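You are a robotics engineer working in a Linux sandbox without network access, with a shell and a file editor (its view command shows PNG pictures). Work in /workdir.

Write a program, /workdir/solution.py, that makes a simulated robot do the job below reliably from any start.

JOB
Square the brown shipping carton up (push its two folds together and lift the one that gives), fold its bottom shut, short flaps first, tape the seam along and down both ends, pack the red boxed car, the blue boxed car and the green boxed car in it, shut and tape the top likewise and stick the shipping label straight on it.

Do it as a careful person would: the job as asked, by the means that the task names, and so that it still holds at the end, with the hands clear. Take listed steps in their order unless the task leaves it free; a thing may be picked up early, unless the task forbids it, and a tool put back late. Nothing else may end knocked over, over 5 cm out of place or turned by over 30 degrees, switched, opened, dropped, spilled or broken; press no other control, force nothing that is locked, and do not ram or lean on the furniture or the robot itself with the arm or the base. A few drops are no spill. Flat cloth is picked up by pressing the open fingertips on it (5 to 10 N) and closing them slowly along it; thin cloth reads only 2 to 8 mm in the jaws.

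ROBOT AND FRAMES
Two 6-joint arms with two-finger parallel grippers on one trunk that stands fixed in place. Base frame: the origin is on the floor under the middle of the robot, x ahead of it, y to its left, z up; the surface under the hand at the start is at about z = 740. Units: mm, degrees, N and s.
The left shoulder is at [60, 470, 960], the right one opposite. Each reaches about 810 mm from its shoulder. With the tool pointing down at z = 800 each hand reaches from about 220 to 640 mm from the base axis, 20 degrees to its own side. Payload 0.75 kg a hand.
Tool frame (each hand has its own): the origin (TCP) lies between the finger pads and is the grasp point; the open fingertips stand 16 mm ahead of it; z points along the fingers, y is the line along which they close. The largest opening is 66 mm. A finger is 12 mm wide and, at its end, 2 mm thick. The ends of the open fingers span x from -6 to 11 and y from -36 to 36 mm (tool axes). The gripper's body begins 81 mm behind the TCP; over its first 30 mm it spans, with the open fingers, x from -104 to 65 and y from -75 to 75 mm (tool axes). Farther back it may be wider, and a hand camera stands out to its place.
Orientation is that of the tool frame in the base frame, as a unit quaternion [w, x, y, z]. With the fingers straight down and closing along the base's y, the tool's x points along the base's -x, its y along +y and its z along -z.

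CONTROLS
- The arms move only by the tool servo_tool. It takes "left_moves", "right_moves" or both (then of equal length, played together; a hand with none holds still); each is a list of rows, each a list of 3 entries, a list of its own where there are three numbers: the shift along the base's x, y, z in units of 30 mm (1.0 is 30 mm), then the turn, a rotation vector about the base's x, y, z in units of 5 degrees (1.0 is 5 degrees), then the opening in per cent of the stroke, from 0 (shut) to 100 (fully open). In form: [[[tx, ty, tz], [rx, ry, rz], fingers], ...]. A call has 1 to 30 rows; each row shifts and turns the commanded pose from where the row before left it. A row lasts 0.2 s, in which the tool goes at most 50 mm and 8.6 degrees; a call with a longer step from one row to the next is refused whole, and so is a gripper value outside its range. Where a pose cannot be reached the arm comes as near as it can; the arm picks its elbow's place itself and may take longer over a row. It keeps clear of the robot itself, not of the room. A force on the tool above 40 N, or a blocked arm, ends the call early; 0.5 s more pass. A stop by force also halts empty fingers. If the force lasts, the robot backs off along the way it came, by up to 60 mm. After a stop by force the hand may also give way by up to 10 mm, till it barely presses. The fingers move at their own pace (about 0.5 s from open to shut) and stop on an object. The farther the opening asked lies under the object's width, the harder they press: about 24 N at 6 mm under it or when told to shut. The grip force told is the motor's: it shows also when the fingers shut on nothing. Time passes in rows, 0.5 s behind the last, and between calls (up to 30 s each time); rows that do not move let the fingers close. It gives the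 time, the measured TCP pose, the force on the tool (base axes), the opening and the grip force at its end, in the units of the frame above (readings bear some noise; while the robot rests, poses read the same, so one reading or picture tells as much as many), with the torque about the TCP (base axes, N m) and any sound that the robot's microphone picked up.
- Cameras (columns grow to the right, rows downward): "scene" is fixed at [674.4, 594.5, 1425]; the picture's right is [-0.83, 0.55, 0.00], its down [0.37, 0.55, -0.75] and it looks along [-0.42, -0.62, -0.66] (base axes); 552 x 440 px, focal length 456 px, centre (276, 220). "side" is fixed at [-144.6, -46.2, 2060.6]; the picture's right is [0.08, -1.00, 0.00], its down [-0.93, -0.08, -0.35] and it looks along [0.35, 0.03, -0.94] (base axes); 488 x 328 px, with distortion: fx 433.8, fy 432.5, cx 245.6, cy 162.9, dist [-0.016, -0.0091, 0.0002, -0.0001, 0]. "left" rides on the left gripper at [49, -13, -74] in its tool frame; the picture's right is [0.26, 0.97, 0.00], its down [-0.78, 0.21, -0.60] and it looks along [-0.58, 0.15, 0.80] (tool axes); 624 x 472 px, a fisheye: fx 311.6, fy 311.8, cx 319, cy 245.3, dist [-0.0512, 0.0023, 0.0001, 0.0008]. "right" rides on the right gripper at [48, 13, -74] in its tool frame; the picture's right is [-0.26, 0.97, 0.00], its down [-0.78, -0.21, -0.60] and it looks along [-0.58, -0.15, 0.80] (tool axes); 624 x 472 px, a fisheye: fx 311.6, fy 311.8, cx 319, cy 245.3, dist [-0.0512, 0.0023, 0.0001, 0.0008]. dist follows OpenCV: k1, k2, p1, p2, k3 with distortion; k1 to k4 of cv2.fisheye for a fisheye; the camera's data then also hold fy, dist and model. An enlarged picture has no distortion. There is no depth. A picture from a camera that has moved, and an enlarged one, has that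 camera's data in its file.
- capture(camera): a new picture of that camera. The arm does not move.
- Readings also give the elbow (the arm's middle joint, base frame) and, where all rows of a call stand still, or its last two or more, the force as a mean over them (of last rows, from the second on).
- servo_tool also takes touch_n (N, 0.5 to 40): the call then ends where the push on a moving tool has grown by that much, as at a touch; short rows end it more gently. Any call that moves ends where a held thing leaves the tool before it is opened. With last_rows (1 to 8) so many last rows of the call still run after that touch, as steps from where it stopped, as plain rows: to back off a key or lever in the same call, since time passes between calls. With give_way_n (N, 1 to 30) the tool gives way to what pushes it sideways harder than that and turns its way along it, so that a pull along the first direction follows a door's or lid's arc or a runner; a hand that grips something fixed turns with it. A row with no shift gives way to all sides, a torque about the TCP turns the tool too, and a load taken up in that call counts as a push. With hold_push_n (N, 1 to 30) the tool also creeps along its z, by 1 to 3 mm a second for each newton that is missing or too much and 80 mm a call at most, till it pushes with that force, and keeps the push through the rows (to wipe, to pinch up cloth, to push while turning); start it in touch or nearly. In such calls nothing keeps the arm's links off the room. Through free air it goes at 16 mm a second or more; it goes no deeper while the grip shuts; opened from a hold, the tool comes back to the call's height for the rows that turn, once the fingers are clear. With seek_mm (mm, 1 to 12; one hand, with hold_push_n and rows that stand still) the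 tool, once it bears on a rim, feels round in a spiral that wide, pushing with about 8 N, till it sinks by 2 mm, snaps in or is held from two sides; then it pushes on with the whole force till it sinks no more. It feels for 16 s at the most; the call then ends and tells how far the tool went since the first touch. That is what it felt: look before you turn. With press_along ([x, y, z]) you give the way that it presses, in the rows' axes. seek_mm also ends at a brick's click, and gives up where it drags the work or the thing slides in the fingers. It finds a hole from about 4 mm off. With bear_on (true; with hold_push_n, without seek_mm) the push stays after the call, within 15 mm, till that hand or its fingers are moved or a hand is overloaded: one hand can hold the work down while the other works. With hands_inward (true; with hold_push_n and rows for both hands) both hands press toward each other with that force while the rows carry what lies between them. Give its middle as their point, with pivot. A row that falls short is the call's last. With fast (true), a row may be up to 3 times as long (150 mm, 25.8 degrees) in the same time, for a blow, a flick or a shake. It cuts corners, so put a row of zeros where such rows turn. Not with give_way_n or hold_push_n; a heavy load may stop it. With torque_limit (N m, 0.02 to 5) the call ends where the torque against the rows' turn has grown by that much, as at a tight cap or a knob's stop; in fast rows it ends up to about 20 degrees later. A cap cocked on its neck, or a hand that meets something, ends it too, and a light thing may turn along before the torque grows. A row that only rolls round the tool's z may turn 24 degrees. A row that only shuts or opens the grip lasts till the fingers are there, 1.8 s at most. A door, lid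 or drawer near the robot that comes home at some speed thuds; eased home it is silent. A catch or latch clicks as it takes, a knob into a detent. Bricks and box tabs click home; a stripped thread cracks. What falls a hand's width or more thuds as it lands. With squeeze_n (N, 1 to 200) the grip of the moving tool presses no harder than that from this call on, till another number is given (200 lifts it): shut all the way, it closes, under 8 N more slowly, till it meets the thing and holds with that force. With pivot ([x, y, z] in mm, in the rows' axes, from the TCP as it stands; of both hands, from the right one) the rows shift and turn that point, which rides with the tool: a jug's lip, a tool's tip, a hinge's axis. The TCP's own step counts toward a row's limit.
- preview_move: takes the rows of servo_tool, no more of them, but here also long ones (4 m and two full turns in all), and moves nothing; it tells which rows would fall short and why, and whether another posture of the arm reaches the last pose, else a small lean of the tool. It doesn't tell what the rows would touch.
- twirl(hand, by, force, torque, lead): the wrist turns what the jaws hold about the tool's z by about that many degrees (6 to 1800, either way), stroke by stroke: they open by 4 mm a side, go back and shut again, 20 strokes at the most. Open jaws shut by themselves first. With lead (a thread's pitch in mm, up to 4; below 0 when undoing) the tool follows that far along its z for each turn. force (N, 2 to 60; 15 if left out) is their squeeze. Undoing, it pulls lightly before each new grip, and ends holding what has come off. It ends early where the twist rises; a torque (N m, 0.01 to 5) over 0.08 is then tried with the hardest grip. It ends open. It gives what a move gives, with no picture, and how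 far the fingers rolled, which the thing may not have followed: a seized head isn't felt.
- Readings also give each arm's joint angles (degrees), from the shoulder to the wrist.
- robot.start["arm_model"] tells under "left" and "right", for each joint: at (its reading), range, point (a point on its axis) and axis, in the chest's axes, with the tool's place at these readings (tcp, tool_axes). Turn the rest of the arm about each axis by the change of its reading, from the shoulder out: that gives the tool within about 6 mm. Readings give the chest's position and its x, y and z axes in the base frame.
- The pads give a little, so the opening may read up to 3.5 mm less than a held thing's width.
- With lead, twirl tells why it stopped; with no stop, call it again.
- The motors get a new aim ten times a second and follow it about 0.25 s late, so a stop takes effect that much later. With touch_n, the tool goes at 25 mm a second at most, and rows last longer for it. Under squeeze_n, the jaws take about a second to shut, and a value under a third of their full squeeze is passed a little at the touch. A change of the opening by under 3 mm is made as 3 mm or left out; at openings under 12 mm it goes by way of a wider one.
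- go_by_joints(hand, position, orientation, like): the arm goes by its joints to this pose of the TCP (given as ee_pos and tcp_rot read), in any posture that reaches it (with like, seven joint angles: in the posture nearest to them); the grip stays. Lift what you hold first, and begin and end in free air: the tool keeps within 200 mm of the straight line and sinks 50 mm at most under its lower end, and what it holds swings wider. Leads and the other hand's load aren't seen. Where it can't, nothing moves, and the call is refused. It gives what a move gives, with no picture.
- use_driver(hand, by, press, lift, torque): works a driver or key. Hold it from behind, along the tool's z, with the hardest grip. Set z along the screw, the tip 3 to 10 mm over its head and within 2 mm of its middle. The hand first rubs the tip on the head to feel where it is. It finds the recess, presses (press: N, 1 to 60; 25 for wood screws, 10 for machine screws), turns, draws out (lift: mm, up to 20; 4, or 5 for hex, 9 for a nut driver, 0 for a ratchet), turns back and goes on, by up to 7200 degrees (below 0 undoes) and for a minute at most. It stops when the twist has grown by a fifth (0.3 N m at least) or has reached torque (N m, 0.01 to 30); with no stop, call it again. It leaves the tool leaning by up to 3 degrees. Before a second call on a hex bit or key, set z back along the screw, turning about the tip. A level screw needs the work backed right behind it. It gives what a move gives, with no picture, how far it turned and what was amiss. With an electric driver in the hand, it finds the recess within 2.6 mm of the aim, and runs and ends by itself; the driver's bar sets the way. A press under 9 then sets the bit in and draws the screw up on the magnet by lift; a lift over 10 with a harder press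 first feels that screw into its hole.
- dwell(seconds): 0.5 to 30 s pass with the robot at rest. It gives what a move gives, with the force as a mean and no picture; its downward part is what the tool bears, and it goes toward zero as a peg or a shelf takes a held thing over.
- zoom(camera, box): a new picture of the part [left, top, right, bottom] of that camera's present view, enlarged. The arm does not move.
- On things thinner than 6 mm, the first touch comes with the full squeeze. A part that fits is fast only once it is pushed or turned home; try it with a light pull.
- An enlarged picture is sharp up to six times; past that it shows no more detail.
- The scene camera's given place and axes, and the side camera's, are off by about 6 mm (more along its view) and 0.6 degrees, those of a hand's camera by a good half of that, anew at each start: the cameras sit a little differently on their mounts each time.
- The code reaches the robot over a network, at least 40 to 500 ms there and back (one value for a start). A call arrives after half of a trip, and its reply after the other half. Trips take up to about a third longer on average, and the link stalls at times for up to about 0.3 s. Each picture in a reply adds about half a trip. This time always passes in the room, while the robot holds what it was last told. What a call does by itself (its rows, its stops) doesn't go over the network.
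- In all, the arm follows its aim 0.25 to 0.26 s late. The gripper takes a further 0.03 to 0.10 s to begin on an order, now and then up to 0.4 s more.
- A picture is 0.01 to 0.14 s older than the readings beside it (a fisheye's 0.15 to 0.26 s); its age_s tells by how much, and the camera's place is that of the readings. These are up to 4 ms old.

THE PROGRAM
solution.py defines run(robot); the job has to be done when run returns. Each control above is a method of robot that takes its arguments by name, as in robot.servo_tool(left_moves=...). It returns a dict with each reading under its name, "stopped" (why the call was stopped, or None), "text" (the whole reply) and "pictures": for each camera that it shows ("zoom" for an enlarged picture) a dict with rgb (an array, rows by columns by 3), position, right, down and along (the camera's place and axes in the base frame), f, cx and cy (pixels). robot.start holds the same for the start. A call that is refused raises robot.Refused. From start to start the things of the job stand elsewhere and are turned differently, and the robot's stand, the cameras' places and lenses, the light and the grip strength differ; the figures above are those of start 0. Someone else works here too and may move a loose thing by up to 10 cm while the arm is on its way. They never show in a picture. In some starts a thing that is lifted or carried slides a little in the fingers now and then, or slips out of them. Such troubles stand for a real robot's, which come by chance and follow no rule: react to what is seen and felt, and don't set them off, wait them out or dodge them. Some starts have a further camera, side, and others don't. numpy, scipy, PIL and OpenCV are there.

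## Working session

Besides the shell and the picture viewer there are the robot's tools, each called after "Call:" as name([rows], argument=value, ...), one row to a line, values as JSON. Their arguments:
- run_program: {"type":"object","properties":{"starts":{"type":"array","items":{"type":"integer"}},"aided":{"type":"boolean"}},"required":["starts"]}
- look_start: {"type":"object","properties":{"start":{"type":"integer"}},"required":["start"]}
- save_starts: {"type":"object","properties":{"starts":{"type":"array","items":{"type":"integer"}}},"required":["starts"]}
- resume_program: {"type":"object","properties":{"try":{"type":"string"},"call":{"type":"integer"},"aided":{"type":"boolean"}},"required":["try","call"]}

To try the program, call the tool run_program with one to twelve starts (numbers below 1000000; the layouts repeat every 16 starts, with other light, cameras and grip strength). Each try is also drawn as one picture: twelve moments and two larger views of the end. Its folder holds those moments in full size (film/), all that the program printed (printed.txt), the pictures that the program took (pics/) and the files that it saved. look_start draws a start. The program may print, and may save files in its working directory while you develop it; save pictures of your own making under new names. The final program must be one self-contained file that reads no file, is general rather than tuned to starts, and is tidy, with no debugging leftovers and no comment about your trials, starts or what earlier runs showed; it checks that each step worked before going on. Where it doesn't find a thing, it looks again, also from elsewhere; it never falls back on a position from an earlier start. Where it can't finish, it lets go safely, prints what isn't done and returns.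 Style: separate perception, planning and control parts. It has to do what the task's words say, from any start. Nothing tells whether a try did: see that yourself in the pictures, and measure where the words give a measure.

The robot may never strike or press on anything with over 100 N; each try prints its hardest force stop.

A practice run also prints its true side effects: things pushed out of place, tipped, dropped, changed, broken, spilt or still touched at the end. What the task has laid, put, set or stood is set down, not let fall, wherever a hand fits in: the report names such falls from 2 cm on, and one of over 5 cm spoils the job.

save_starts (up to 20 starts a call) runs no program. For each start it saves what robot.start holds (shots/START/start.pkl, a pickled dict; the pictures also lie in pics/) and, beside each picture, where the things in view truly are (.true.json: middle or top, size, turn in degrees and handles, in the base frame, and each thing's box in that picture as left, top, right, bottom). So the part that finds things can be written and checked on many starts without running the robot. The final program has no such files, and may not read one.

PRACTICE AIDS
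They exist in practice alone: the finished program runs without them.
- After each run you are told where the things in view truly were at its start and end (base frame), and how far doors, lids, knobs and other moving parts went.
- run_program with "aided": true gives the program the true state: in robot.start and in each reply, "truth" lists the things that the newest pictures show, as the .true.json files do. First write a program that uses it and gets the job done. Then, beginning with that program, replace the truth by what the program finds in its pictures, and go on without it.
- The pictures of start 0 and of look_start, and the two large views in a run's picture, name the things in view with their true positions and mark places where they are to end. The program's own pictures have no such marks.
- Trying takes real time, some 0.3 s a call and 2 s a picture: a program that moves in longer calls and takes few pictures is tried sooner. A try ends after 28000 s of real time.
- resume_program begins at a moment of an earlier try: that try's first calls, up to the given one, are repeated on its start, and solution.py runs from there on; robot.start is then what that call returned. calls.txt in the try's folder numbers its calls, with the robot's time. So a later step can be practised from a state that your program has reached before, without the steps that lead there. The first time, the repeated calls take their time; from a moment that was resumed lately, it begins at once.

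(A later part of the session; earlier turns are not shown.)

```bash
cd /workdir; cat src/p_job.py | head -520
```

```text
# ---------------------------------------------------------------- the job

BOTH_HANDS = {"left": 50, "right": 50}
LONG_FLAP_HANDS = {"right": 0, "left": 50}
FOLDING_STATIONS = stations((405, 380, 355, 430), (10, -25, 40, -60), (-102, -90, -114), RIM_ON_FLAPS)
PACKING_STATIONS = (stations((405, 430, 380), (10, 40, -20), (-115, -125), RIM_ON_BOTTOM)
                    + stations((370, 340, 400), (10, 40, -20), (10, 0), RIM_ON_BOTTOM))
TAPING_STATIONS = stations((360, 345, 375, 330, 390), (-35, -55, -15, 5), (-24, -30, -18), RIM_ON_FLAPS)


class Job:
    def __init__(self, robot):
        self.rig = Rig(robot)
        self.watch = Watch(self.rig)
        self.grips = {}
        self.carried = {}
        self.held = None
        self.gun_home = self.gun_stand = None

    def stages(self):
        return [("finding the things", self.watch.survey),
                ("making room", self.make_room),
                ("squaring the carton up", self.square_up),
                ("folding the bottom's short flaps", self.fold_short_flaps),
                ("folding the bottom's long flaps", self.fold_long_flaps),
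                ("taping the bottom", self.tape_bottom),
                ("turning the carton over", self.turn_over),
                *[(f"packing the {name}", partial(self.pack, name)) for name in CARS],
                ("folding the top's short flaps", self.fold_short_flaps),
                ("folding the top's long flaps", self.fold_long_flaps),
                ("taping the top", self.tape_top),
                ("sticking the label on", self.stick_label)]

    # ------------------------------------------------------------ what the stages share

    def attempt(self, act, tries=3):
        """Act, and after trouble get clear and act again."""
        for left in reversed(range(tries)):
            try:
                return act()
            except Trouble:
                if not left:
                    raise
                self.get_clear()

    def achieve(self, act, done, failure):
        """Work on the carton and look at it, till it is as wanted."""
        for _ in range(3):
            try:
                act()
            except Trouble as trouble:
                failure = str(trouble)
                self.get_clear()
            self.watch.see_carton()
            if done(self.watch.carton):
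                return
        raise Trouble(failure)

    def get_clear(self):
        """Open the empty hands, note what has been lost, and draw back."""
        for side, arm in self.rig.arms.items():
            if len(arm.burden) and arm.opening < arm.grip + 2:
                arm.hold()
            if not len(arm.burden) and arm.grip < 20:
                self.rig.grip(side, 30)
        self.rig.back_off(*SIDES)

    def carton_room(self, carton, *rims):
        return self.rig.clearance([carton_box(carton._replace(rim=rim)) for rim in rims], ("carton",))

    def best_drag(self, start, goal, sides=SIDES):
        return choose([option for option in DRAGS if option[0][0] in sides], lambda way: self.rig.ease(
            dragging_steps(start, goal, *way), {way[0]: 60}, ("carton", "table")))

    def at_carton(self, plan, grips, nose=TIP_MIDDLE):
        """Bring the hands to the start of the steps that plan gives, and see that the carton is still there."""
        rig, watch = self.rig, self.watch
        for side in grips:
            if not len(rig.arms[side].burden):
                rig.arms[side].nose = nose
        for _ in range(3):
            steps = plan(watch.carton)
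            rig.begin(steps, grips)
            views = [rig.look(side) for side in grips if not len(rig.arms[side].burden)]
            if watch.carton_stayed(views or watch.look_from("right", watch.carton.rim.p, 360, 45, toward=-90)):
                return steps
            if not watch.carton_moved():
                break
        steps = plan(watch.carton)
        rig.begin(steps, grips)
        return steps

    def best_grip(self, name, place, grips, opening):
        side = THINGS[name].side
        return choose(grips, lambda grip: self.rig.ease(taking_steps(side, place, grip), {side: opening}, (name, "table")))

    def reach_for(self, name, grips, opening):
        """Put the fingers round a thing, by the best of the grips."""
        rig, watch, side = self.rig, self.watch, THINGS[name].side
        rig.arms[side].hold()
        before = None
        for _ in range(4):
            place = watch.places[name]
            grip, _ = self.best_grip(name, place, grips, opening)
            if grip is None:
                raise Trouble(f"the {name} is out of reach")
            rig.begin(taking_steps(side, place, grip), {side: opening}, (name, "table"))
            if watch.stayed(name) or before and within(place, before, 5, 3):
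                steps = taking_steps(side, watch.places[name], grip)
                rig.perform(steps[:1])
                rig.settle(side, within=1)
                rig.perform(steps[1:2], lag=12)
                rig.settle(side)
                self.grips[name] = grip
                return
            before = place
            watch.find(name)
        raise Trouble(f"the {name} does not stay put")

    def lift(self, name):
        self.watch.forget(name)
        self.carried[THINGS[name].side] = name
        self.rig.perform(taking_steps(THINGS[name].side, self.watch.places[name], self.grips[name])[2:])

    def set_down(self, name, place, opening):
        rig, side = self.rig, THINGS[name].side
        arm, steps = rig.arms[side], setting_steps(side, place, self.grips[name])
        rig.begin(steps, {side: arm.grip}, ("table",), pace=0.7)
        arm.nose = TIP_MIDDLE
        rig.perform([steps[1]._replace(pushes={side: -3 * EZ})])
        arm.hold()
        rig.move(grips={side: opening}, pushes={side: np.zeros(3)}, rest=2)
        self.watch.note(name, place)
        rig.perform(steps[:1])

    def let_go(self):
        """Put back what the hands hold, and take them clear."""
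        self.get_clear()
        for side, name in self.carried.items():
            if len(self.rig.arms[side].burden):
                self.set_down(name, self.watch.places[name], 45 if name == "gun" else STROKE)
        self.rig.park(*SIDES)

    # ------------------------------------------------------------ squaring

    def make_room(self):
        """Lay the gun aside if it is where the carton will be worked on."""
        rig, watch = self.rig, self.watch
        for name in CARS:
            watch.find(name)
        watch.find("feeder")
        work = Carton(TAPING_STATIONS[0][0], RIM_ON_FLAPS, np.zeros(4))

        def rate(stand):
            yield 2 * rig.clearance(gun_boxes(stand).values(), ("gun", "carton")) - 10
            yield 2 * rig.clearance(gun_boxes(stand).values(), ("gun", "robot", "feeder")) - 10
            yield min(np.linalg.norm(stand.at(x, 0, 0)[:2] - work.rim.p[:2]) for x in (-157, 0, 150)) - 170
            room = Room("right", rig.right.errors, hand_balls("right", 45),
                        {**rig.room("right", ("gun", "table")).boxes, "work": carton_box(work)})
            yield room.best_posture(track(taking_steps("right", stand, GUN_GRIPS[0][0]), "right"), rig.right.posture)[1]

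        self.gun_home = watch.find("gun")
        stands = [(stand, cost + 10) for stand, cost in stations(
            range(260, 500, 35), range(-440, -290, 35), range(-170, 11, 20), 0, self.gun_home)
            if stand.at(GUN_BALLS[:, :3])[:, 1].min() > -480]
        self.gun_stand = choose(stands + [(self.gun_home, 0)], rate)[0] or self.gun_home
        if self.gun_stand is not self.gun_home:
            self.attempt(self.take_gun)
            self.set_down("gun", self.gun_stand, 45)

    def square_up(self):
        watch = self.watch
        for _ in range(3):
            try:
                self.place_flat_carton()
                self.open_flat_carton()
                watch.see_carton()
                if abs(watch.skew) < 8:
                    return
            except Trouble:
                self.get_clear()
            if not watch.find_flat():
                break
        raise Trouble("it does not stand square")

    def best_standing(self, flat):
        """Where the carton is best stood up after it has been opened here."""
        def rate(rim):
            yield self.carton_room(Carton(rim, RIM_ON_FLAPS, np.zeros(4)), rim)
            yield from self.rig.ease(squaring_steps(flat, rim), BOTH_HANDS, ("carton", "table"))
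            yield from self.rig.ease(short_flap_steps(rim)[0], BOTH_HANDS)

        return choose(FOLDING_STATIONS, rate)

    def place_flat_carton(self):
        """Drag the flat carton to where both hands fit beside its folds, unless they do where it lies."""
        rig, watch = self.rig, self.watch

        def rate(middle):
            flat = middle @ FLAT_TO_MIDDLE.inv()
            if middle is not here:
                yield 5 + rig.clearance([flat_box(frame @ FLAT_TO_MIDDLE.inv()) for frame in between(here, middle, 5)[1:]],
                                        ("carton",))
            yield from rig.ease(squaring_steps(flat, flat)[:9], BOTH_HANDS, ("carton", "table"))
            yield 6 + self.best_standing(flat)[1]
            if middle is not here:
                yield self.best_drag(here, middle)[1]

        for _ in range(3):
            here = watch.flat @ FLAT_TO_MIDDLE
            places = stations(range(320, 470, 30), range(-110, 101, 30), range(-115, -74, 10), here.p[2] - TABLE, here)
            goal, _ = choose([(place, 6 + cost / 2) for place, cost in places] + [(here, 0)], rate, 14)
            if goal in (None, here):
                return
            way, _ = self.best_drag(here, goal)
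            steps, side = dragging_steps(here, goal, *way), way[0]
            rig.arms[side].hold()
            rig.begin(steps, {side: 60}, ("carton", "table"))
            if watch.flat_stayed([side]):
                rig.perform(steps, lag=45)
                watch.note_flat(goal @ FLAT_TO_MIDDLE.inv())
            if not watch.find_flat():
                raise Trouble("the flat carton is lost")

    def open_flat_carton(self):
        rig, watch = self.rig, self.watch
        flat = watch.flat
        for arm in rig.arms.values():
            arm.nose = CAMERA_EDGE
        station, _ = self.best_standing(flat)
        if station is None:
            raise Trouble("there is no room for it")
        rig.begin(squaring_steps(flat, station), BOTH_HANDS, ("carton", "table"))
        if not watch.flat_stayed(SIDES):
            raise Trouble("the flat carton has moved")
        rig.perform([Step(beside_folds(flat, 6, 25, 25))])
        rig.settle(*SIDES, within=1)
        rig.perform([Step(beside_folds(flat, 6, 2.5, 2.5), None, 30),
                     Step(beside_folds(flat, 6, 2.5, 2.5), {side: -6 * EZ for side in SIDES})])
        left, right = (flat.local(rig.arms[side].tip)[2] for side in SIDES)
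        if max(left, right) > 9:
            raise Trouble("a hand came down on it")
        rig.perform([Step(beside_folds(flat, 6, left, right + 4), SLACK)])
        rig.settle(*SIDES, within=0.6)
        rig.perform(opening_steps(flat, left, right + 4), lag=22)
        watch.expect(Carton(station, RIM_ON_FLAPS, np.zeros(4)))
        rig.perform(standing_steps(flat, station))

    # ------------------------------------------------------------ folding

    def best_pinch(self, carton, goal):
        return choose(FLAP_PINCHES, lambda pinch: self.rig.ease(sliding_steps(carton, goal, *pinch), {"right": 45}))

    def station_carton(self, places, rate_work):
        """Slide the carton to the place where the next work is easiest, unless it stands well already."""
        rig, watch = self.rig, self.watch
        watch.carton = facing(watch.carton, heading(-60))

        def rate(rim):
            carton = watch.carton
            if rim is not carton.rim:
                yield 8 + self.carton_room(carton, *between(carton.rim, rim, 5)[1:])
            yield from rate_work(rim)
            if rim is not carton.rim:
                yield self.best_pinch(carton, rim)[1]

        def best_place():
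            lowered = [(Pose(vec(*rim.p[:2], watch.carton.rim.p[2]), rim.R), cost + 9) for rim, cost in places]
            return choose(lowered + [(watch.carton.rim, 0)], rate)[0]

        def slide(goal):
            steps = self.at_carton(
                lambda carton: sliding_steps(carton, goal, *self.best_pinch(carton, goal)[0]), {"right": 45})
            rig.perform(steps[1:2])
            if rig.grip("right", 0) < 0.5:
                raise Trouble("the flap is not between the fingers")
            watch.expect(watch.carton._replace(rim=goal))
            rig.perform(steps[2:-1])
            rig.settle("right", within=2)
            rig.grip("right", 40)
            rig.perform(steps[-1:])

        for _ in range(3):
            place = best_place()
            if place is None:
                raise Trouble("there is no room for it")
            if place is watch.carton.rim:
                return
            rig.park("left")
            self.achieve(partial(slide, place), lambda carton: within(carton.rim, place, 40, 15), "it does not slide")

    def fold_short_flaps(self):
        rig, watch = self.rig, self.watch

        def fold():
            steps = self.at_carton(lambda carton: short_flap_steps(carton.rim, min(0, *carton.flaps[::2]))[0], BOTH_HANDS)
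            rig.perform(steps[:-1])
            rig.perform(steps[-1:], lag=14)
            rig.dwell(10)
            rig.perform(short_flap_steps(watch.carton.rim)[1])
            watch.expect(with_flaps(watch.carton, False, 80))

        self.station_carton(FOLDING_STATIONS, lambda rim: rig.ease(short_flap_steps(rim)[0], BOTH_HANDS))
        self.achieve(fold, lambda carton: min(carton.flaps[::2]) > 75, "a short flap stays up")

    def fold_long_flaps(self):
        rig, watch = self.rig, self.watch

        def rate(rim):
            with_gun = np.concatenate([hand_balls("right", 22), placed(HANGING_GUN, GUN_BALLS)])
            stroke = track(gun_steps(rim, HANGING_GUN, WHOLE_STROKE), "right")
            yield rig.best_posture("right", stroke, ("carton", "gun"), with_gun)[1]
            yield from rig.ease(sum(long_flap_steps(rim, -20)[:2], []), LONG_FLAP_HANDS)
            room = Room("right", rig.right.errors, hand_balls("right", 45),
                        {"carton": carton_box(watch.carton._replace(rim=rim, flaps=np.full(4, 50)))})
            yield room.best_posture(track(taking_steps("right", watch.places["gun"], GUN_GRIPS[0][0]), "right"), rig.right.posture)[1]

        def fold():
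            rig.perform(self.at_carton(
                lambda carton: sum(long_flap_steps(carton.rim, min(0, *carton.flaps[1::2]))[:2], []), LONG_FLAP_HANDS)[:7])
            rim = watch.carton.rim
            for _ in range(9):
                rig.dwell(6)
                if (rig.right.lag() - rig.left.lag()) @ rim.y < -3:
                    break
            _, shut, away = long_flap_steps(rim)
            rig.perform(shut, lag=20)
            rig.dwell(8)
            rig.perform(away)
            watch.expect(with_flaps(watch.carton, True, 53))

        self.station_carton(TAPING_STATIONS, rate)
        self.achieve(fold, lambda carton: min(carton.flaps[1::2]) > 35, "a long flap stays up")

    # ------------------------------------------------------------ taping

    def tape_bottom(self):
        self.tape()
        self.set_down("gun", self.gun_stand, 45)

    def tape_top(self):
        self.tape()
        self.place_shut_carton()
        self.set_down("gun", self.best_home(self.watch.carton)[0] or self.gun_home, 45)

    def best_home(self, carton):
        """The place, within a hand's breadth of where the gun lay at first, at which it is easiest to set down."""
        rig, home = self.rig, self.gun_home
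        room = Room("right", rig.right.errors, hand_balls("right", 45),
                    {**rig.room("right", ("table",)).boxes, "carton": carton_box(carton)})
        places = [(home.shifted(shift * heading(way)).turned(EZ, swing), shift / 4 + abs(swing) / 3)
                  for shift, way in [(0, 0)] + list(product((15, 28), range(0, 360, 60))) for swing in (0, -12, 12)]
        return choose(places, lambda place: [
            room.best_posture(track(setting_steps("right", place, self.grips["gun"]), "right"), rig.right.posture)[1],
            2 * room.block_gaps(placed(place, GUN_BALLS)).min()])

    def tape(self):
        def lay():
            if not len(self.rig.right.burden):
                self.attempt(self.take_gun)
            self.run_tape()

        self.achieve(lay, lambda carton: min(carton.flaps[1::2]) > 80 and self.watch.taped(), "the tape does not hold")

    def hold_gun(self, held):
        self.held = held
        self.rig.right.hold(placed(held, GUN_BALLS), (0.25, held.at(10, 10, 25)), held.at(ROLLER))

    def take_gun(self):
        self.reach_for("gun", GUN_GRIPS, 45)
        if not 17 < self.rig.grip("right", 0) < 27:
            raise Trouble("the gun's handle is not between the fingers")
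        self.hold_gun(HANGING_GUN)
        self.lift("gun")

    def run_tape(self):
        """Lay one strip: up the far end, along the seam and down the near end, the left hand holding the flaps."""
        rig, watch = self.rig, self.watch
        self.at_carton(lambda carton: one_hand("left", [over_both_flaps(carton.rim, h) for h in (65, 3)]), {"left": 54})
        rim = watch.carton.rim
        rig.perform(one_hand("left", [over_both_flaps(rim, 3)], -19 * EZ, 30))
        watch.expect(with_flaps(watch.carton, True, 90))

        def roll(strokes, left=None):
            rig.perform(gun_steps(rim, self.held, strokes, left), lag=38)

        rig.begin(gun_steps(rim, self.held, WHOLE_STROKE), {"right": 0}, pace=0.7)
        held = watch.in_hand("right", GUN, self.held, PINCH, (3, 0, 4, 0, 6, 2), [rig.look(side) for side in SIDES])
        self.hold_gun(held or self.held)
        roll(BEFORE_WALL[:1])
        rig.settle("right")
        rig.sounds = ""
        roll(BEFORE_WALL[1:])
        roll(UP_WALL[:-1], 2 * rim.x - 22 * EZ)
        roll(UP_WALL[-1:], -19 * EZ)
        if "rip" not in rig.sounds:
            raise Trouble("the tape does not catch")
        swung = np.degrees((rim.local(rig.right.tip)[0] - ON_WALL) / np.linalg.norm((ROLLER - PINCH)[:2]))
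        self.hold_gun(self.held @ Pose(PINCH, rot_z(-swung)) @ Pose(-PINCH))
        roll(ONTO_TOP)

        rig.perform(one_hand("left", [rig.left.aim.advanced(-60)], np.zeros(3), 120))
        rig.begin(one_hand("left", [behind_the_gun(rim, 60).shifted(50 * rim.y), behind_the_gun(rim, 3)]), {"left": 0})
        roll(ALONG_TOP)
        rig.perform(one_hand("left", [behind_the_gun(rim, 30)], speed=100))
        rig.settle("left")
        rig.perform(one_hand("left", [behind_the_gun(rim, 3)], -16 * EZ, 30))
        roll(TO_THE_EDGE, -19 * EZ)
        roll(DOWN_WALL, -2 * rim.x - 22 * EZ)
        roll(TEAR_OFF, -19 * EZ)
        rig.perform(one_hand("left", [rig.left.aim.advanced(-60)], np.zeros(3), 120))
        rig.begin(one_hand("right", [(self.gun_stand @ GUN_GRIP).shifted(0, 0, 190)]), {"right": 0}, pace=0.7)

    # ------------------------------------------------------------ turning over

    def turn_over(self):
        rig, watch = self.rig, self.watch
        rim = watch.carton.rim
        body = set_on_table(Pose(rim.p, rim.R @ rot_y(180)))
        watch.expect(open_carton(body))
        watch.former = None

        def rate(way):
            (lying, *first), (upright, *second) = turning_over(body, *way)
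            yield 8 + self.carton_room(watch.carton, lying @ BODY_TO_RIM, upright @ BODY_TO_RIM)
            yield from rig.ease(quarter_turn(body, lying, *first), BOTH_HANDS)
            yield from rig.ease(quarter_turn(lying, upright, *second), BOTH_HANDS)

        def roll(goal, *press):
            steps = self.at_carton(lambda carton: quarter_turn(carton.rim @ BODY_TO_RIM.inv(), goal, *press), BOTH_HANDS)
            watch.expect(open_carton(goal))
            rig.perform(steps)

        def spread():
            rig.perform(self.at_carton(lambda carton: spreading_steps(carton.rim), BOTH_HANDS, BACK_EDGE))
            watch.expect(with_flaps(watch.carton, True, -20))

        way, _ = choose([((station, sense), cost) for sense in (1, -1)
                         for station, cost in stations((385, 365, 405), (-15, -45, 15), (-8, -20, 6), 0)], rate)
        if way is None:
            raise Trouble("there is no room for it")
        for goal, *press in turning_over(body, *way):
            self.achieve(partial(roll, goal, *press), lambda carton: carton.rim.z @ goal.z > 0.9, "it does not roll")
        watch.carton = facing(watch.carton, heading(-60))
        self.achieve(spread, lambda carton: max(carton.flaps[1::2]) < -8, "its flaps do not spread")
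        rig.park("right")

    # ------------------------------------------------------------ packing

    def pack(self, name):
        for _ in range(5):
            try:
                self.pack_car(name)
            except Trouble:
                self.let_go()
            if self.watch.in_carton(name):
                return
        raise Trouble("it does not get into the carton")

    def take_car(self, name, grips):
        """Pick a car up; returns its frame in the tool's, and its size as it lies."""
        rig, arm = self.rig, self.rig.left
        self.reach_for(name, grips, STROKE)
        width = rig.grip("left", 34)
        if not 38 < width < 55:
            raise Trouble(f"the {name} is not between the fingers")
        size = CAR if width > 46 else CAR[[0, 2, 1]]
        held = self.grips[name].level.inv() @ Pose((0, 0, (size[2] - CAR[2]) / 2))
        arm.hold(Box(held, size).balls(), (0.06, held.p))
        self.lift(name)
        return held, size

    def shift_car(self, name):
        """Move a car to where the hand can take it as it must for packing."""
        rig, here = self.rig, self.watch.places[name]

        def rate(place):
            yield rig.clearance([Box(place, CAR)], ()) - 12
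            yield from rig.ease(setting_steps("left", place, self.grips[name]), {"left": STROKE}, ("table",))
            yield self.best_grip(name, place, PACKING_GRIPS, STROKE)[1]

        self.take_car(name, SHIFTING_GRIPS)
        places = stations(range(300, 580, 45), range(190, 430, 45), yaw_of(here.x) + np.arange(-90, 91, 30),
                          CAR[2] / 2, here)
        self.set_down(name, choose([(place, cost / 3) for place, cost in places], rate)[0] or here, STROKE)

    def pack_car(self, name):
        rig, watch, number = self.rig, self.watch, list(CARS).index(name)

        def rate(rim):
            for later in range(number, 3):
                yield from rig.ease(packing_steps(watch.carton._replace(rim=rim), CAR, later, PACKING_GRIPS[0][0].level.inv()),
                                    {"left": STROKE}, ("carton", "table"))

        self.station_carton(PACKING_STATIONS, rate)
        rig.park("right")
        if self.best_grip(name, watch.find(name), PACKING_GRIPS, STROKE)[1] < 3:
            self.shift_car(name)
        self.stow_car(name, number, *self.take_car(name, PACKING_GRIPS))

    def stow_car(self, name, number, held, size):
        rig, watch, arm = self.rig, self.watch, self.rig.left
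        inward = held @ Pose(R=rot_z(0 if held.x[0] > 0 else 180))

        def check_hold():
            seen = watch.in_hand("left", car_shape(CARS[name], size), inward, inward.local(vec(0, 0, 6)),
                                 (4, 0, 3, 0, 12, 0), [rig.look("left")])
            if seen is None or not within(seen, inward, 12, 8):
                raise Trouble(f"the {name} slips in the fingers")

        check_hold()
        steps = self.at_carton(lambda carton: packing_steps(carton, size, number, inward), {"left": arm.grip})
        rig.perform(steps[1:2])
        rig.settle("left")
        check_hold()
        rig.perform(steps[2:], lag=20)
        arm.hold()
        rig.grip("left", STROKE if number < 2 else arm.opening + 7)
```

```bash
cd /workdir; sed -n 520,640p src/p_job.py; cat src/h_plan.py
```

```text
        rig.grip("left", STROKE if number < 2 else arm.opening + 7)
        rig.perform(one_hand("left", [arm.aim.advanced(-25), steps[0].hands["left"]], speed=90))

    # ------------------------------------------------------------ the label

    def best_labelling(self, rim):
        """The hand's slant and the side of its camera with which the label is best taken and laid."""
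        def rate(way):
            yield from self.rig.ease(laying_steps(label_seat(rim), label_hand(0, *way).inv()), {"right": 14})
            yield self.best_grip("feeder", self.watch.places["feeder"], label_grips(*way), 22)[1]

        return choose([((slant, camera), abs(slant) / 8) for slant in range(-12, 43, 6) for camera in (1, -1)], rate)

    def place_shut_carton(self):
        """Drag the carton to where it can be labelled and is clear of the gun's place, unless it stands so."""
        rig, watch = self.rig, self.watch

        def rate(rim):
            here = watch.carton.rim
            if rim is not here:
                yield 8 + self.carton_room(watch.carton, *between(here, rim, 4)[1:])
            yield self.best_home(watch.carton._replace(rim=rim))[1]
            yield self.best_labelling(rim)[1]
            if rim is not here:
                yield self.best_drag(here, rim, ["left"])[1]

        def plan(goal, carton):
            way, _ = self.best_drag(carton.rim, goal, ["left"])
            if way is None:
                raise Trouble("it is out of reach")
            return dragging_steps(carton.rim.advanced(2), goal.advanced(2), *way)

        def drag(goal):
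            steps = self.at_carton(partial(plan, goal), {"left": 60})
            watch.expect(watch.carton._replace(rim=goal))
            rig.perform(steps, lag=45)

        for _ in range(3):
            places = stations((360, 330, 400), (60, 20, 100, 140), (-55, -40, -70), RIM_ON_BOTTOM)
            goal, _ = choose([(rim, cost + 12) for rim, cost in places] + [(watch.carton.rim, 0)], rate)
            if goal in (None, watch.carton.rim):
                return
            self.achieve(partial(drag, goal), lambda carton: True, "it does not slide")

    def stick_label(self):
        rig, watch = self.rig, self.watch
        held = self.attempt(self.take_label)
        rim = watch.carton.rim
        seat = label_seat(rim)
        laying = laying_steps(seat, held)
        rig.perform(laying[:2])
        rig.settle("right", within=1)
        rig.perform(laying[2:])
        rig.right.hold()

        rig.begin(one_hand("left", [on_label(rim, DABS[0], 50), on_label(rim, DABS[-1], 0)]), {"left": 44})
        rig.perform(dabbing_steps(rim, DABS[0])[:-1])
        rig.grip("right", 14)
        rig.perform(leaving_steps(seat, laying[-1].hands["right"]))
        rig.park("right")
        rig.perform(dabbing_steps(rim, DABS[0])[-1:] + [step for along in DABS[1:] for step in dabbing_steps(rim, along)])
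        rig.perform(one_hand("left", [on_label(rim, DABS[-1], 70)]))
        straight = watch.label_lies(seat)
        rig.park("left")
        if not straight:
            raise Trouble("it is not seen to lie straight")

    def take_label(self):
        """Bring the label from the feeder to above its seat; returns its frame in the tool's."""
        rig, watch = self.rig, self.watch
        way, _ = self.best_labelling(watch.carton.rim)
        if way is None:
            raise Trouble("it is out of reach")
        held = label_hand(0, *way).inv()
        if not len(rig.right.burden):
            rig.park("left")
            watch.find("feeder")
            self.reach_for("feeder", label_grips(*way), 22)
            rig.grip("right", 0)
            rig.perform([taking_steps("right", watch.places["feeder"], self.grips["feeder"])[2]._replace(speed=40)])
            rig.right.hold(placed(held, LABEL_BALLS))
        for _ in range(3):
            seat = label_seat(watch.carton.rim)
            rig.begin(laying_steps(seat, held), {"right": 0}, pace=0.6)
            views = watch.look_from("left", seat.at(0, 0, 30), 270, 65)
            seen = watch.in_hand("right", LABEL, drooping(held), LABEL_PINCH, (3, 3, 0, 6, 0, 3), views)
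            if watch.carton_stayed(views) or not watch.carton_moved():
                break
        if seen is None:
            rig.right.hold()
            raise Trouble("it is not between the fingers")
        slip = held.inv() @ seen
        twist = yaw_of(slip.x)
        return held @ Pose(slip.at(LABEL_PINCH), rot_z(twist * ramp(abs(twist), 3, 9))) @ Pose(-LABEL_PINCH)


def run(robot):
    job = Job(robot)
    stages = job.stages()
    for number, (name, stage) in enumerate(stages):
        try:
            stage()
        except (Trouble, robot.Refused) as trouble:
            print(f"Gave up {name}: {trouble}. Not done: " + "; ".join(name for name, _ in stages[number:]))
            try:
                job.let_go()
            except (Trouble, robot.Refused) as further:
                print(f"The hands are not clear: {further}")
            return
    print("The carton is packed, taped and labelled.")


# ---------------------------------------------------------------- planning: steps and obstacles

# A step: where each hand goes, the force with which it then pushes, and the speed.
Step = namedtuple("Step", "hands pushes speed", defaults=[None, 40.0])
# A grip: the tool before a thing, at it, and once the pads have set the thing square to them; all in the thing's frame.
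Grip = namedtuple("Grip", "before at level")
CAMERA_EDGE, TIP_MIDDLE, BACK_EDGE = vec(9, 0, 17), vec(3.2, 0, 17), vec(-2.5, 0, 17)
SLACK = {side: np.zeros(3) for side in SIDES}


def reaching(point, R, nose=TIP_MIDDLE):
    """The tool pose with these axes that has its nose at a point."""
    return Pose(point - R @ nose, R)


def track(steps, side):
    return [step.hands[side] for step in steps if side in step.hands]


def one_hand(side, poses, push=None, speed=60.0):
    return [Step({side: pose}, None if push is None else {side: push}, speed) for pose in poses]


def taking_steps(side, place, grip):
    """Up to a thing, round it and up with it."""
    return one_hand(side, [place @ grip.before, place @ grip.at, (place @ grip.level).shifted(0, 0, 100)])


def setting_steps(side, place, grip):
    pose = place @ grip.level
    return one_hand(side, [pose.shifted(0, 0, 100), pose], speed=40)


def choose(options, rate, enough=20.0):
    """Of (option, cost) pairs, the option whose least rating, less its cost, is greatest; and that rating."""
    def worth(rating):
        return min(rating, 2 * rating - 6)

    best, most = (None, -np.inf), -80.0
    for option, cost in sorted(options, key=lambda pair: pair[1]):
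        least, ratings = enough, iter(rate(option))
        while worth(least) - cost > most:
            rating = next(ratings, None)
            if rating is None:
                best, most = (option, least), worth(least) - cost
            else:
                least = min(least, rating)
    return best


def stations(xs, ys, yaws, height, usual=None):
    """Level frames to choose from, with a cost for straying from the usual one, or from the first."""
    frames = [Pose((x, y, TABLE + height), rot_z(yaw)) for x in xs for y in ys for yaw in yaws]
    return [(frame, vec(*frame.gap(usual or frames[0])) @ (1 / 25, 1 / 6)) for frame in frames]


def between(start, goal, count):
    return [start.toward(goal, share) for share in np.linspace(0, 1, count)]


def facing(carton, direction):
    """The same carton, with the seam counted from the end that suits a direction."""
    if carton.rim.x @ direction >= 0:
        return carton
    return Carton(carton.rim @ Pose(R=rot_z(180)), carton.depth, np.roll(carton.flaps, 2))


def with_flaps(carton, long, angle):
    return carton._replace(flaps=np.where(np.arange(4) % 2 == long, angle, carton.flaps))


def carton_box(carton):
    """A block round the carton and its flaps."""
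    angles = np.radians(carton.flaps)
    out = 74 * np.maximum(-np.sin(angles), 0) + np.tile(HALF_WALLS + 1.5, 2)
    return Box.between(carton.rim, (-out[2], -out[3], -carton.depth), (out[0], out[1], 3 + 71 * np.cos(angles).max()))


def flat_box(flat):
    return Box.between(flat, (-LONG / 2, -127, 0), (LONG / 2 + SHORT, 127, 13))


def car_boxes(car):
    return {"box": Box(car, CAR)}


def gun_boxes(gun):
    return {"handle": Box.between(gun, (-157, -11, 0), (-20, 11, 45)),
            "roll": Box.between(gun, (-20, -30, 0), (88, 79, 58)),
            "nose": Box.between(gun, (80, -50, 0), (152, 15, 58))}


def feeder_boxes(label):
    return {"body": Box.between(label, (-60, -36, -75), (60, 84, 0)),
            "label": Box.between(label, (-38, -57, -2), (38, -36, 0))}


def leaflet_boxes(leaflet):
    board = leaflet.turned(leaflet.x, -np.degrees(np.arctan2(*LEAFLET_TOP[1:])))
    return {"board": Box.between(board, (-215, -5, -40), (215, 110, 300)),
            "foot": Box.between(leaflet, (-215, 10, 0), (215, 200, 30))}


DRAGS = [((side, roll, lean), abs(lean) / 5) for side in SIDES for roll in range(0, 360, 45) for lean in (0, -20, 20, -35)]


def dragging_steps(start, goal, side, roll, lean):
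    """One hand presses its spread fingertips on a level face, at the start frame, and drags that to the goal."""
    path = [frame @ reaching(np.zeros(3), rot_z(roll) @ rot_y(lean) @ DOWN) for frame in between(start, goal, 4)]
    friction = 2.0 * (goal.p - start.p) / max(goal.gap(start)[0], 20)
    return (one_hand(side, [path[0].shifted(0, 0, 45), path[0]], np.zeros(3), 40) + one_hand(side, path[:1], -7 * EZ)
            + one_hand(side, path[1:], friction - 7 * EZ, 50) + one_hand(side, path[-1:], -7 * EZ)
            + one_hand(side, [path[-1], path[-1].shifted(0, 0, 45)], np.zeros(3)))


# ---------------------------------------------------------------- planning: squaring

DIAGONAL, FOLD_LEAN = 36.0, 12.0
FLAT_TO_MIDDLE = Pose((SHORT / 2, 0, 9))


def fold_span(angle):
    """The distance between the two outer folds once the walls have opened by an angle."""
    return np.sqrt(LONG ** 2 + SHORT ** 2 + 2 * LONG * SHORT * np.cos(np.radians(angle)))


def fold_hands(left, right, fold, left_lean, right_lean):
    """Both hands, fingertips spread along the folds, leaning away from each other."""
    across = unit(right - left)
    down = np.cross(fold, across)
    return {"left": reaching(left, axes_zx(turn(fold, -left_lean) @ down, across), CAMERA_EDGE),
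            "right": reaching(right, axes_zx(turn(fold, right_lean) @ down, -across), CAMERA_EDGE)}


def beside_folds(flat, gap, left_height, right_height):
    return fold_hands(flat.at(-LONG / 2 - gap, -10, left_height), flat.at(LONG / 2 + SHORT + gap, -10, right_height),
                      flat.y, FOLD_LEAN, FOLD_LEAN)


def opening_steps(flat, left_height=2.0, right_height=6.0):
    """Push the two folds together and lift the right one, which gives."""
    left, right = flat.at(-LONG / 2, -10, left_height), flat.at(LONG / 2 + SHORT, -10, right_height)
    steps = [Step(beside_folds(flat, -2, left_height, right_height), None, 15),
             Step(beside_folds(flat, 0, left_height, right_height),
                  {"left": 11 * flat.x - EZ, "right": -11 * flat.x})]
    for angle, force in ((8, 15), (16, 14.5), (25, 12), (35, 8)):
        right = left + LONG * flat.x + turn(flat.y, -angle) @ flat.x * SHORT
        push = force * unit(right - left)
        steps.append(Step(fold_hands(left, right, flat.y, FOLD_LEAN - 0.2 * angle, FOLD_LEAN),
                          {"left": push - EZ, "right": 0.5 * EZ - push}, 30))
    return steps


def standing_steps(flat, station):
    """Lift the opening carton, turn its bottom up, bend it past square so that it stays, and stand it down."""
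    first, steps = flat.at(60, -10, 0), []
    swing = wrap(yaw_of(station.x) + DIAGONAL - yaw_of(flat.x))
    for angle, force, height, lean, tip, share in (
            (45, 6, 60, 20, 0, 0), (60, 4.5, 110, 28, 0, 0), (75, 4, 150, 38, 0, 0.1), (90, 3.5, 180, 45, 0, 0.25),
            (95, 3.5, 230, 55, 15, 0.5), (95, 3.5, 230, 70, 40, 0.7), (95, 3.5, 230, 82, 65, 0.85),
            (95, 3.5, 220, 90, 90, 1), (105, 3.2, 190, 90, 90, 1), (124, 3.2, 180, 90, 90, 1),
            (135, 3.2, 175, 90, 90, 1), (115, 2, 165, 90, 90, 1), (102, 1, 152, 90, 90, 1), (92, 0, 150, 90, 90, 1),
            (50, 0, 150, 90, 90, 1)):
        middle = np.append((first + share * (station.p - first))[:2], TABLE + height)
        across = rot_z(share * swing) @ flat.x
        half, fold = across * fold_span(angle) / 2, turn(across, -tip) @ np.cross(EZ, across)
        steps.append(Step(fold_hands(middle - half, middle + half, fold, lean, lean),
                          {"left": force * across + 0.5 * EZ, "right": 0.5 * EZ - force * across}, 55))
    return steps


def squaring_steps(flat, station):
    return [Step(beside_folds(flat, 6, 50, 50))] + opening_steps(flat) + standing_steps(flat, station)


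# ---------------------------------------------------------------- planning: flaps

class Flap:
    """One flap, by its crease and the level direction that leads out of the carton there."""

    def __init__(self, rim, number):
        self.out, self.crease = rim.R @ heading(90 * number), rim.at(CREASES[number])
        self.along = np.cross(EZ, self.out)

    def inward(self, angle):
        """The direction in which the flap is pushed shut."""
        return turn(self.along, -angle) @ -self.out

    def face(self, angle, radius):
        """A point on the outer face."""
        return self.crease + turn(self.along, -angle) @ EZ * radius - 1.9 * self.inward(angle)

    def hand(self, angle, radius, lean, camera_out=False):
        """The pose in which a hand that leans outward has its fingertips on the flap."""
        R = axes_zx(turn(self.along, lean) @ -EZ, (EZ - self.out) * (-1 if camera_out else 1))
        rocked = 5.8 * abs(np.sin(np.radians(90 - angle - lean)))
        return reaching(self.face(angle, radius), rot_z(20) @ R if camera_out else R).advanced(-rocked)


def folding_steps(rim, long, strokes, speed=40.0):
    """Both hands fold two facing flaps; a stroke is an angle, a radius, the hands' lean and a force."""
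    flaps = {"left": Flap(rim, 1 if long else 2), "right": Flap(rim, 3 if long else 0)}
    return [Step({side: flap.hand(angle, radius, lean, long and side == "right") for side, flap in flaps.items()},
                 {side: force * flap.inward(angle) for side, flap in flaps.items()}, speed)
            for angle, radius, lean, force in strokes]


def short_flap_steps(rim, angle=0.0):
    """Fold the short flaps well past shut, so that they stay down; and come away."""
    away = folding_steps(rim, False, [(100, 31, 29, 4), (50, 40, 29, 0)], 60)
    away.append(Step({side: pose.advanced(-70) for side, pose in away[-1].hands.items()}, SLACK, 120))
    return folding_steps(rim, False, [(angle - 16, 55, 80, 0), (angle, 55, 80, 0), (8, 55, 76, 5), (20, 55, 66, 5),
                                      (40, 53, 48, 5), (65, 46, 32, 5.5), (92, 33, 29, 7.5), (114, 30, 29, 9),
                                      (138, 29, 28, 11)]), away


def long_flap_steps(rim, angle=0.0):
    """Bring the long flaps to where they bear on the short ones; shut them from there; and come away."""
    away = folding_steps(rim, True, [(50, 55, 50, 0), (25, 70, 50, 0)], 60)
    away.append(Step({side: pose.advanced(-40) for side, pose in away[-1].hands.items()}, SLACK, 100))
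    return (folding_steps(rim, True, [(angle - 18, 60, 80, 0), (angle, 60, 80, 0), (angle / 2 + 2, 60, 80, 4),
                                      (8, 60, 78, 5), (17, 60, 72, 7), (21, 60, 70, 11), (24, 60, 70, 14)], 20),
            folding_steps(rim, True, [(35, 60, 58, 8), (50, 58, 52, 7), (70, 55, 50, 7), (90, 50, 50, 8)], 30), away)


def spreading_steps(rim):
    """Bend both long flaps outward from inside."""
    flaps = {"left": Flap(rim, 1), "right": Flap(rim, 3)}
    return [Step({side: reaching(flap.face(angle, radius) + (3.8 + gap) * flap.inward(angle),
                                 axes_zx(turn(flap.along, lean) @ -EZ, -flap.out), BACK_EDGE)
                  for side, flap in flaps.items()},
                 {side: -force * flap.inward(angle) for side, flap in flaps.items()})
            for angle, radius, lean, gap, force in ((0, 92, 14, 20, 0), (0, 58, 14, 20, 0), (8, 58, 14, 0, 0),
                                                    (0, 58, 14, 0, 5), (-20, 58, 16, 0, 6), (-45, 58, 25, 0, 6),
                                                    (-15, 60, 14, 12, 0), (-10, 100, 14, 10, 0))]


FLAP_PINCHES = [((lean, camera), abs(lean - 12) / 6) for lean in (0, 12, 24) for camera in (1, -1)]


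def sliding_steps(carton, goal, lean, camera):
    """The right hand pinches the near long flap and slides the carton to a goal, from and to free air."""
    flap, angle = Flap(carton.rim, 3), carton.flaps[3]
    up = turn(flap.along, -angle) @ EZ
    grip = reaching(flap.crease + up * 48, axes_zx(turn(flap.inward(angle), lean) @ -up, camera * carton.rim.x))
    path = [rim @ carton.rim.inv() @ grip for rim in between(carton.rim, goal, 5)]
    return one_hand("right", [grip.advanced(-50)] + path + [path[-1].advanced(-50)])


# ---------------------------------------------------------------- planning: turning the carton over
#
# The body is a frame in the middle between the walls, x along the seam and z toward the end that is still open.

BODY_TO_RIM = Pose((0, 0, 53.3))
BODY_CORNERS = np.array([(x, y, z) for x in (-HALF_WALLS[0], HALF_WALLS[0]) for y in (-HALF_WALLS[1], HALF_WALLS[1])
                         for z in (-55.2, 126.4)])


def set_on_table(body, height=0.0):
    return body.shifted(0, 0, TABLE + height - body.at(BODY_CORNERS)[:, 2].min())


def open_carton(body):
    return Carton(body @ BODY_TO_RIM, RIM_ON_BOTTOM, np.zeros(4))


def quarter_turn(body, goal, spot, last_lean):
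    """Both hands press the long walls at one spot and roll the carton over by a right angle."""
    camera, steps = goal.R.T @ -EZ, []
    rolling = [(share, 20, 0, 8, 70) for share in np.linspace(0, 1, 7)]
    for share, height, gap, force, speed in [(0, 0, 25, 0, 40), (0, 0, 0, 0, 40), (0, 0, 0, 8, 40), *rolling,
                                             (1, -2, 0, 7, 30), (1, -2, 0, 0, 30), (1, 5, 25, 0, 40)]:
        R = body.toward(goal, share).R
        carried = set_on_table(Pose((1 - share) * body.at(spot) + share * goal.at(spot) - R @ spot, R), height)
        lean, hands, pushes = last_lean * max(0.0, 4 * share - 3), {}, {}
        for side in SIDES:
            inward = SIDE[side] * np.sign(body.y[1]) * carried.y
            hands[side] = reaching(carried.at(spot) - inward * (HALF_WALLS[1] + gap + 0.1 * lean),
                                   axes_zx(turn(np.cross(EZ, inward), lean) @ inward, R @ camera))
            pushes[side] = force * inward + 0.6 * EZ * (height > 10)
        steps.append(Step(hands, pushes, speed))
    return steps


def turning_over(body, station, sense):
    """The body on its side and on its bottom at the station, each with the spot that is pressed and the lean."""
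    axis = station.y * np.sign(station.y @ body.y)
    down = np.column_stack([np.cross(axis, -EZ), axis, -EZ])
    lying, upright = (set_on_table(Pose(station.p, turn(station.y, sense * angle) @ down)) for angle in (90, 180))
    along = 45 * np.sign(lying.x[2])
    return (lying, vec(along, 0, -21), 0), (upright, vec(along, 0, 37), 12)


# ---------------------------------------------------------------- planning: taping

ROLLER, ROLLER_RADIUS, PINCH = vec(138, -37, 29), 12.5, vec(-41, 0, 20)
ON_WALL, ON_TOP = HALF_WALLS[0] + ROLLER_RADIUS, 1.9 + ROLLER_RADIUS
GUN_BALLS = np.concatenate([
    Box.between(Pose(), (-157, -11, 14), (-27, 11, 44)).balls(), Box.between(Pose(), (-5, -15, 0), (75, 65, 58)).balls(30),
    [(*(vec(34, 25, z) + 39 * heading(a)), 15) for a in range(0, 360, 30) for z in (14, 44)],
    [(x, y, z, r) for x, y, r in ((138, -37, 12.5), (126, -15, 10), (103, -5, 14)) for z in (10, 29, 48)]])
GUN_GRIP = reaching(vec(-35, 0, 13), axes_zx(rot_y(-35) @ -EZ, EX))
# Once lifted, the gun's nose sinks between the pads.
HANGING_GUN = GUN_GRIP.inv() @ Pose(PINCH, rot_y(19)) @ Pose(-PINCH)
GUN_GRIPS = [(Grip(at.shifted(turn(EX, roll) @ EZ * 60), at, GUN_GRIP), abs(roll) / 1.5)
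             for roll in (0, -9, 9, -18, 18) for at in [GUN_GRIP.turned(EX, roll, vec(0, 0, 25))]]


def gun_steps(rim, held, strokes, left=None):
    """A stroke gives the roller's place along the seam and over the rim, the gun's slope, and the push."""
    steps = []
    for along, height, slope, ahead, up in strokes:
        R = axes_zx(-rim.y, turn(rim.y, slope) @ rim.x)
        gun = Pose(rim.at(along, 0, height) - R @ ROLLER, R)
        pushes = {"right": up * EZ - ahead * rim.x, **({} if left is None else {"left": left})}
        steps.append(Step({"right": gun @ held.inv()}, pushes, 25))
    return steps


BEFORE_WALL = [(140, -10, 97, 0, 0), (132, -46, 99, 0, 0)]
UP_WALL = [(ON_WALL, -46, 99, 7, 0), (ON_WALL, -25, 96, 7, 2), (ON_WALL, -4, 93, 7, 2), (ON_WALL, -1, 92, 2.5, 2)]
ONTO_TOP = [(ON_WALL, 0, 90, 2.5, 2), (115, 10, 88, 2, 2), (110, 18, 86, 2, 2), (93, 18, 84, 2, 1),
            (93, ON_TOP, 82, 1.5, -9), (45, ON_TOP, 78, 1.5, -10), (45, ON_TOP, 78, 0.5, -10)]
ALONG_TOP = [(-20, ON_TOP, 56, 1.2, -10)]
TO_THE_EDGE = [(-82, ON_TOP, 45, 1, -9), (-100, ON_TOP, 42, 1, -5), (-112, 11, 40, 1, -4), (-122, 2, 38, 1, -3),
               (-124, -8, 37, 1, -2)]
DOWN_WALL = [(-ON_WALL, -8, 37, -7, -2), (-ON_WALL, -40, 37, -7, -2)]
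TEAR_OFF = [(-121, -40, 40, 0, 0), (-150, -15, 47, 0, 0), (-160, 25, 62, 0, 0), (-166, 62, 68, 0, 0)]
WHOLE_STROKE = BEFORE_WALL + UP_WALL + ONTO_TOP + ALONG_TOP + TO_THE_EDGE + DOWN_WALL + TEAR_OFF


def over_both_flaps(rim, height, along=-55.0, across=0.0, lean=18.0):
    """The left hand, fingertips spread across the seam."""
    return reaching(rim.at(along, across, height), axes_zx(turn(rim.y, -lean) @ -EZ, -rim.x))


def behind_the_gun(rim, height):
    """The left hand, shut, on the far flap beside the tape."""
    return reaching(rim.at(50, 55, height), axes_zx(turn(rim.R @ heading(210), 22) @ -EZ, -rim.y))


# ---------------------------------------------------------------- planning: packing
#
# A car's frame lies in the middle of its box, x along it. The hand takes it by one end and leans over the other,
# which keeps the hand's body between the flaps.

FLOOR = TABLE + 7.6
BERTHS = ((61.0, 31.0), (-61.0, -31.0), (0.0, 0.0))


def car_grips(holds, rolls):
    """Grips from either end; a hold is a place along the car and the hand's lean along it."""
    grips = []
    for end, (along, lean), roll in product((0, 180), holds, rolls):
        level = Pose(R=rot_z(end)) @ reaching(vec(along, 0, CAR[2] / 2 - 19), axes_zx(rot_y(lean) @ -EZ, EX))
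        at = level.turned(EX, roll, about=10 * EZ)
        grips.append((Grip(at.advanced(-60), at, level), abs(roll) / 1.5 + abs(lean) / 15))
    return grips


PACKING_GRIPS = car_grips([(-38, 28)], (0, -12, 12))
SHIFTING_GRIPS = car_grips([(0, 0), (10, 25), (-10, -25), (35, 45), (-35, -40)], (0, -18, 18))


def berth(rim, size, number, height):
    """Where a car is let go: across the carton, and at its ends rolled so that the hand leans to the middle."""
    along, roll = BERTHS[number]
    R = turn(rim.y, -roll) @ rim.R @ rot_z(90)
    return Pose(vec(*rim.at(along, 0, 0)[:2], FLOOR + height + np.abs(R[2]) @ size / 2), R)


def packing_steps(carton, size, number, held):
    """Over the carton, inside it, and down; the last car stops short so that the fingers open above the others."""
    rim = facing(carton, heading(45)).rim
    return one_hand("left", [berth(rim, size, number, height) @ held.inv() for height in (195, 70, 9 * (number == 2))])


# ---------------------------------------------------------------- planning: the label

LABEL_BALLS = Box.between(Pose(), (-38, -57, -24), (38, 57, 2)).balls()
LABEL_PINCH, LABEL_DROOP, LABEL_ACROSS = vec(0, -43, 0), 14.0, -31.0
DABS = (-30, -48, -12, 4, 20, 35, 49)


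def label_hand(pitch, slant, camera):
    """The hand at the label's free end, dipping by pitch and turned by slant in the plane of its pads."""
    plane = turn(EX, -pitch)
    return reaching(LABEL_PINCH, axes_zy(plane @ heading(90 - slant), -camera * plane[:, 2]))


def label_grips(slant, camera):
    poses = {pitch: label_hand(pitch, slant, camera) for pitch in (33, 27, 37, 41, 46)}
    return [(Grip(pose.shifted(0, -32, 0), pose, pose), abs(pitch - 33) / 4) for pitch, pose in poses.items()]


def drooping(label):
    return label @ Pose(LABEL_PINCH, turn(EX, -LABEL_DROOP)) @ Pose(-LABEL_PINCH)


def label_seat(rim):
    """Where the label goes: lengthwise on one long flap, between the seam and the edge."""
    return rim @ Pose((0, LABEL_ACROSS, 2.2), rot_z(90))


def laying_steps(seat, held, pitch=17.0):
    """The hanging far edge touches first; the hand then sinks and draws back, which unrolls the label."""
    touch, poses = 100 * np.sin(np.radians(pitch + LABEL_DROOP)), []
    for height in (touch + 45, touch + 12, 0.8 * touch, 0.5 * touch, 12):
        pinch = seat.at(0, 57 - np.sqrt(100 ** 2 - min(height, touch) ** 2), height)
        R = turn(seat.x, -pitch) @ seat.R
        poses.append(Pose(pinch - R @ LABEL_PINCH, R) @ held.inv())
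    return one_hand("right", poses, speed=30)


def leaving_steps(seat, hand):
    """Draw the open fingers off the label's end."""
    away = hand.shifted(-43 * seat.y)
    return one_hand("right", [away], speed=25) + one_hand("right", [away.shifted(0, 0, 50)])


def on_label(rim, along, height):
    return over_both_flaps(rim, 2.2 + height, along, LABEL_ACROSS, 25.0)


def dabbing_steps(rim, along):
    """The left hand presses the label down at one place, and lifts."""
    above, on = on_label(rim, along, 18), on_label(rim, along, 0)
    return one_hand("left", [above, on], np.zeros(3), 50) + one_hand("left", [on], -8 * EZ) + one_hand("left", [above], np.zeros(3))
```

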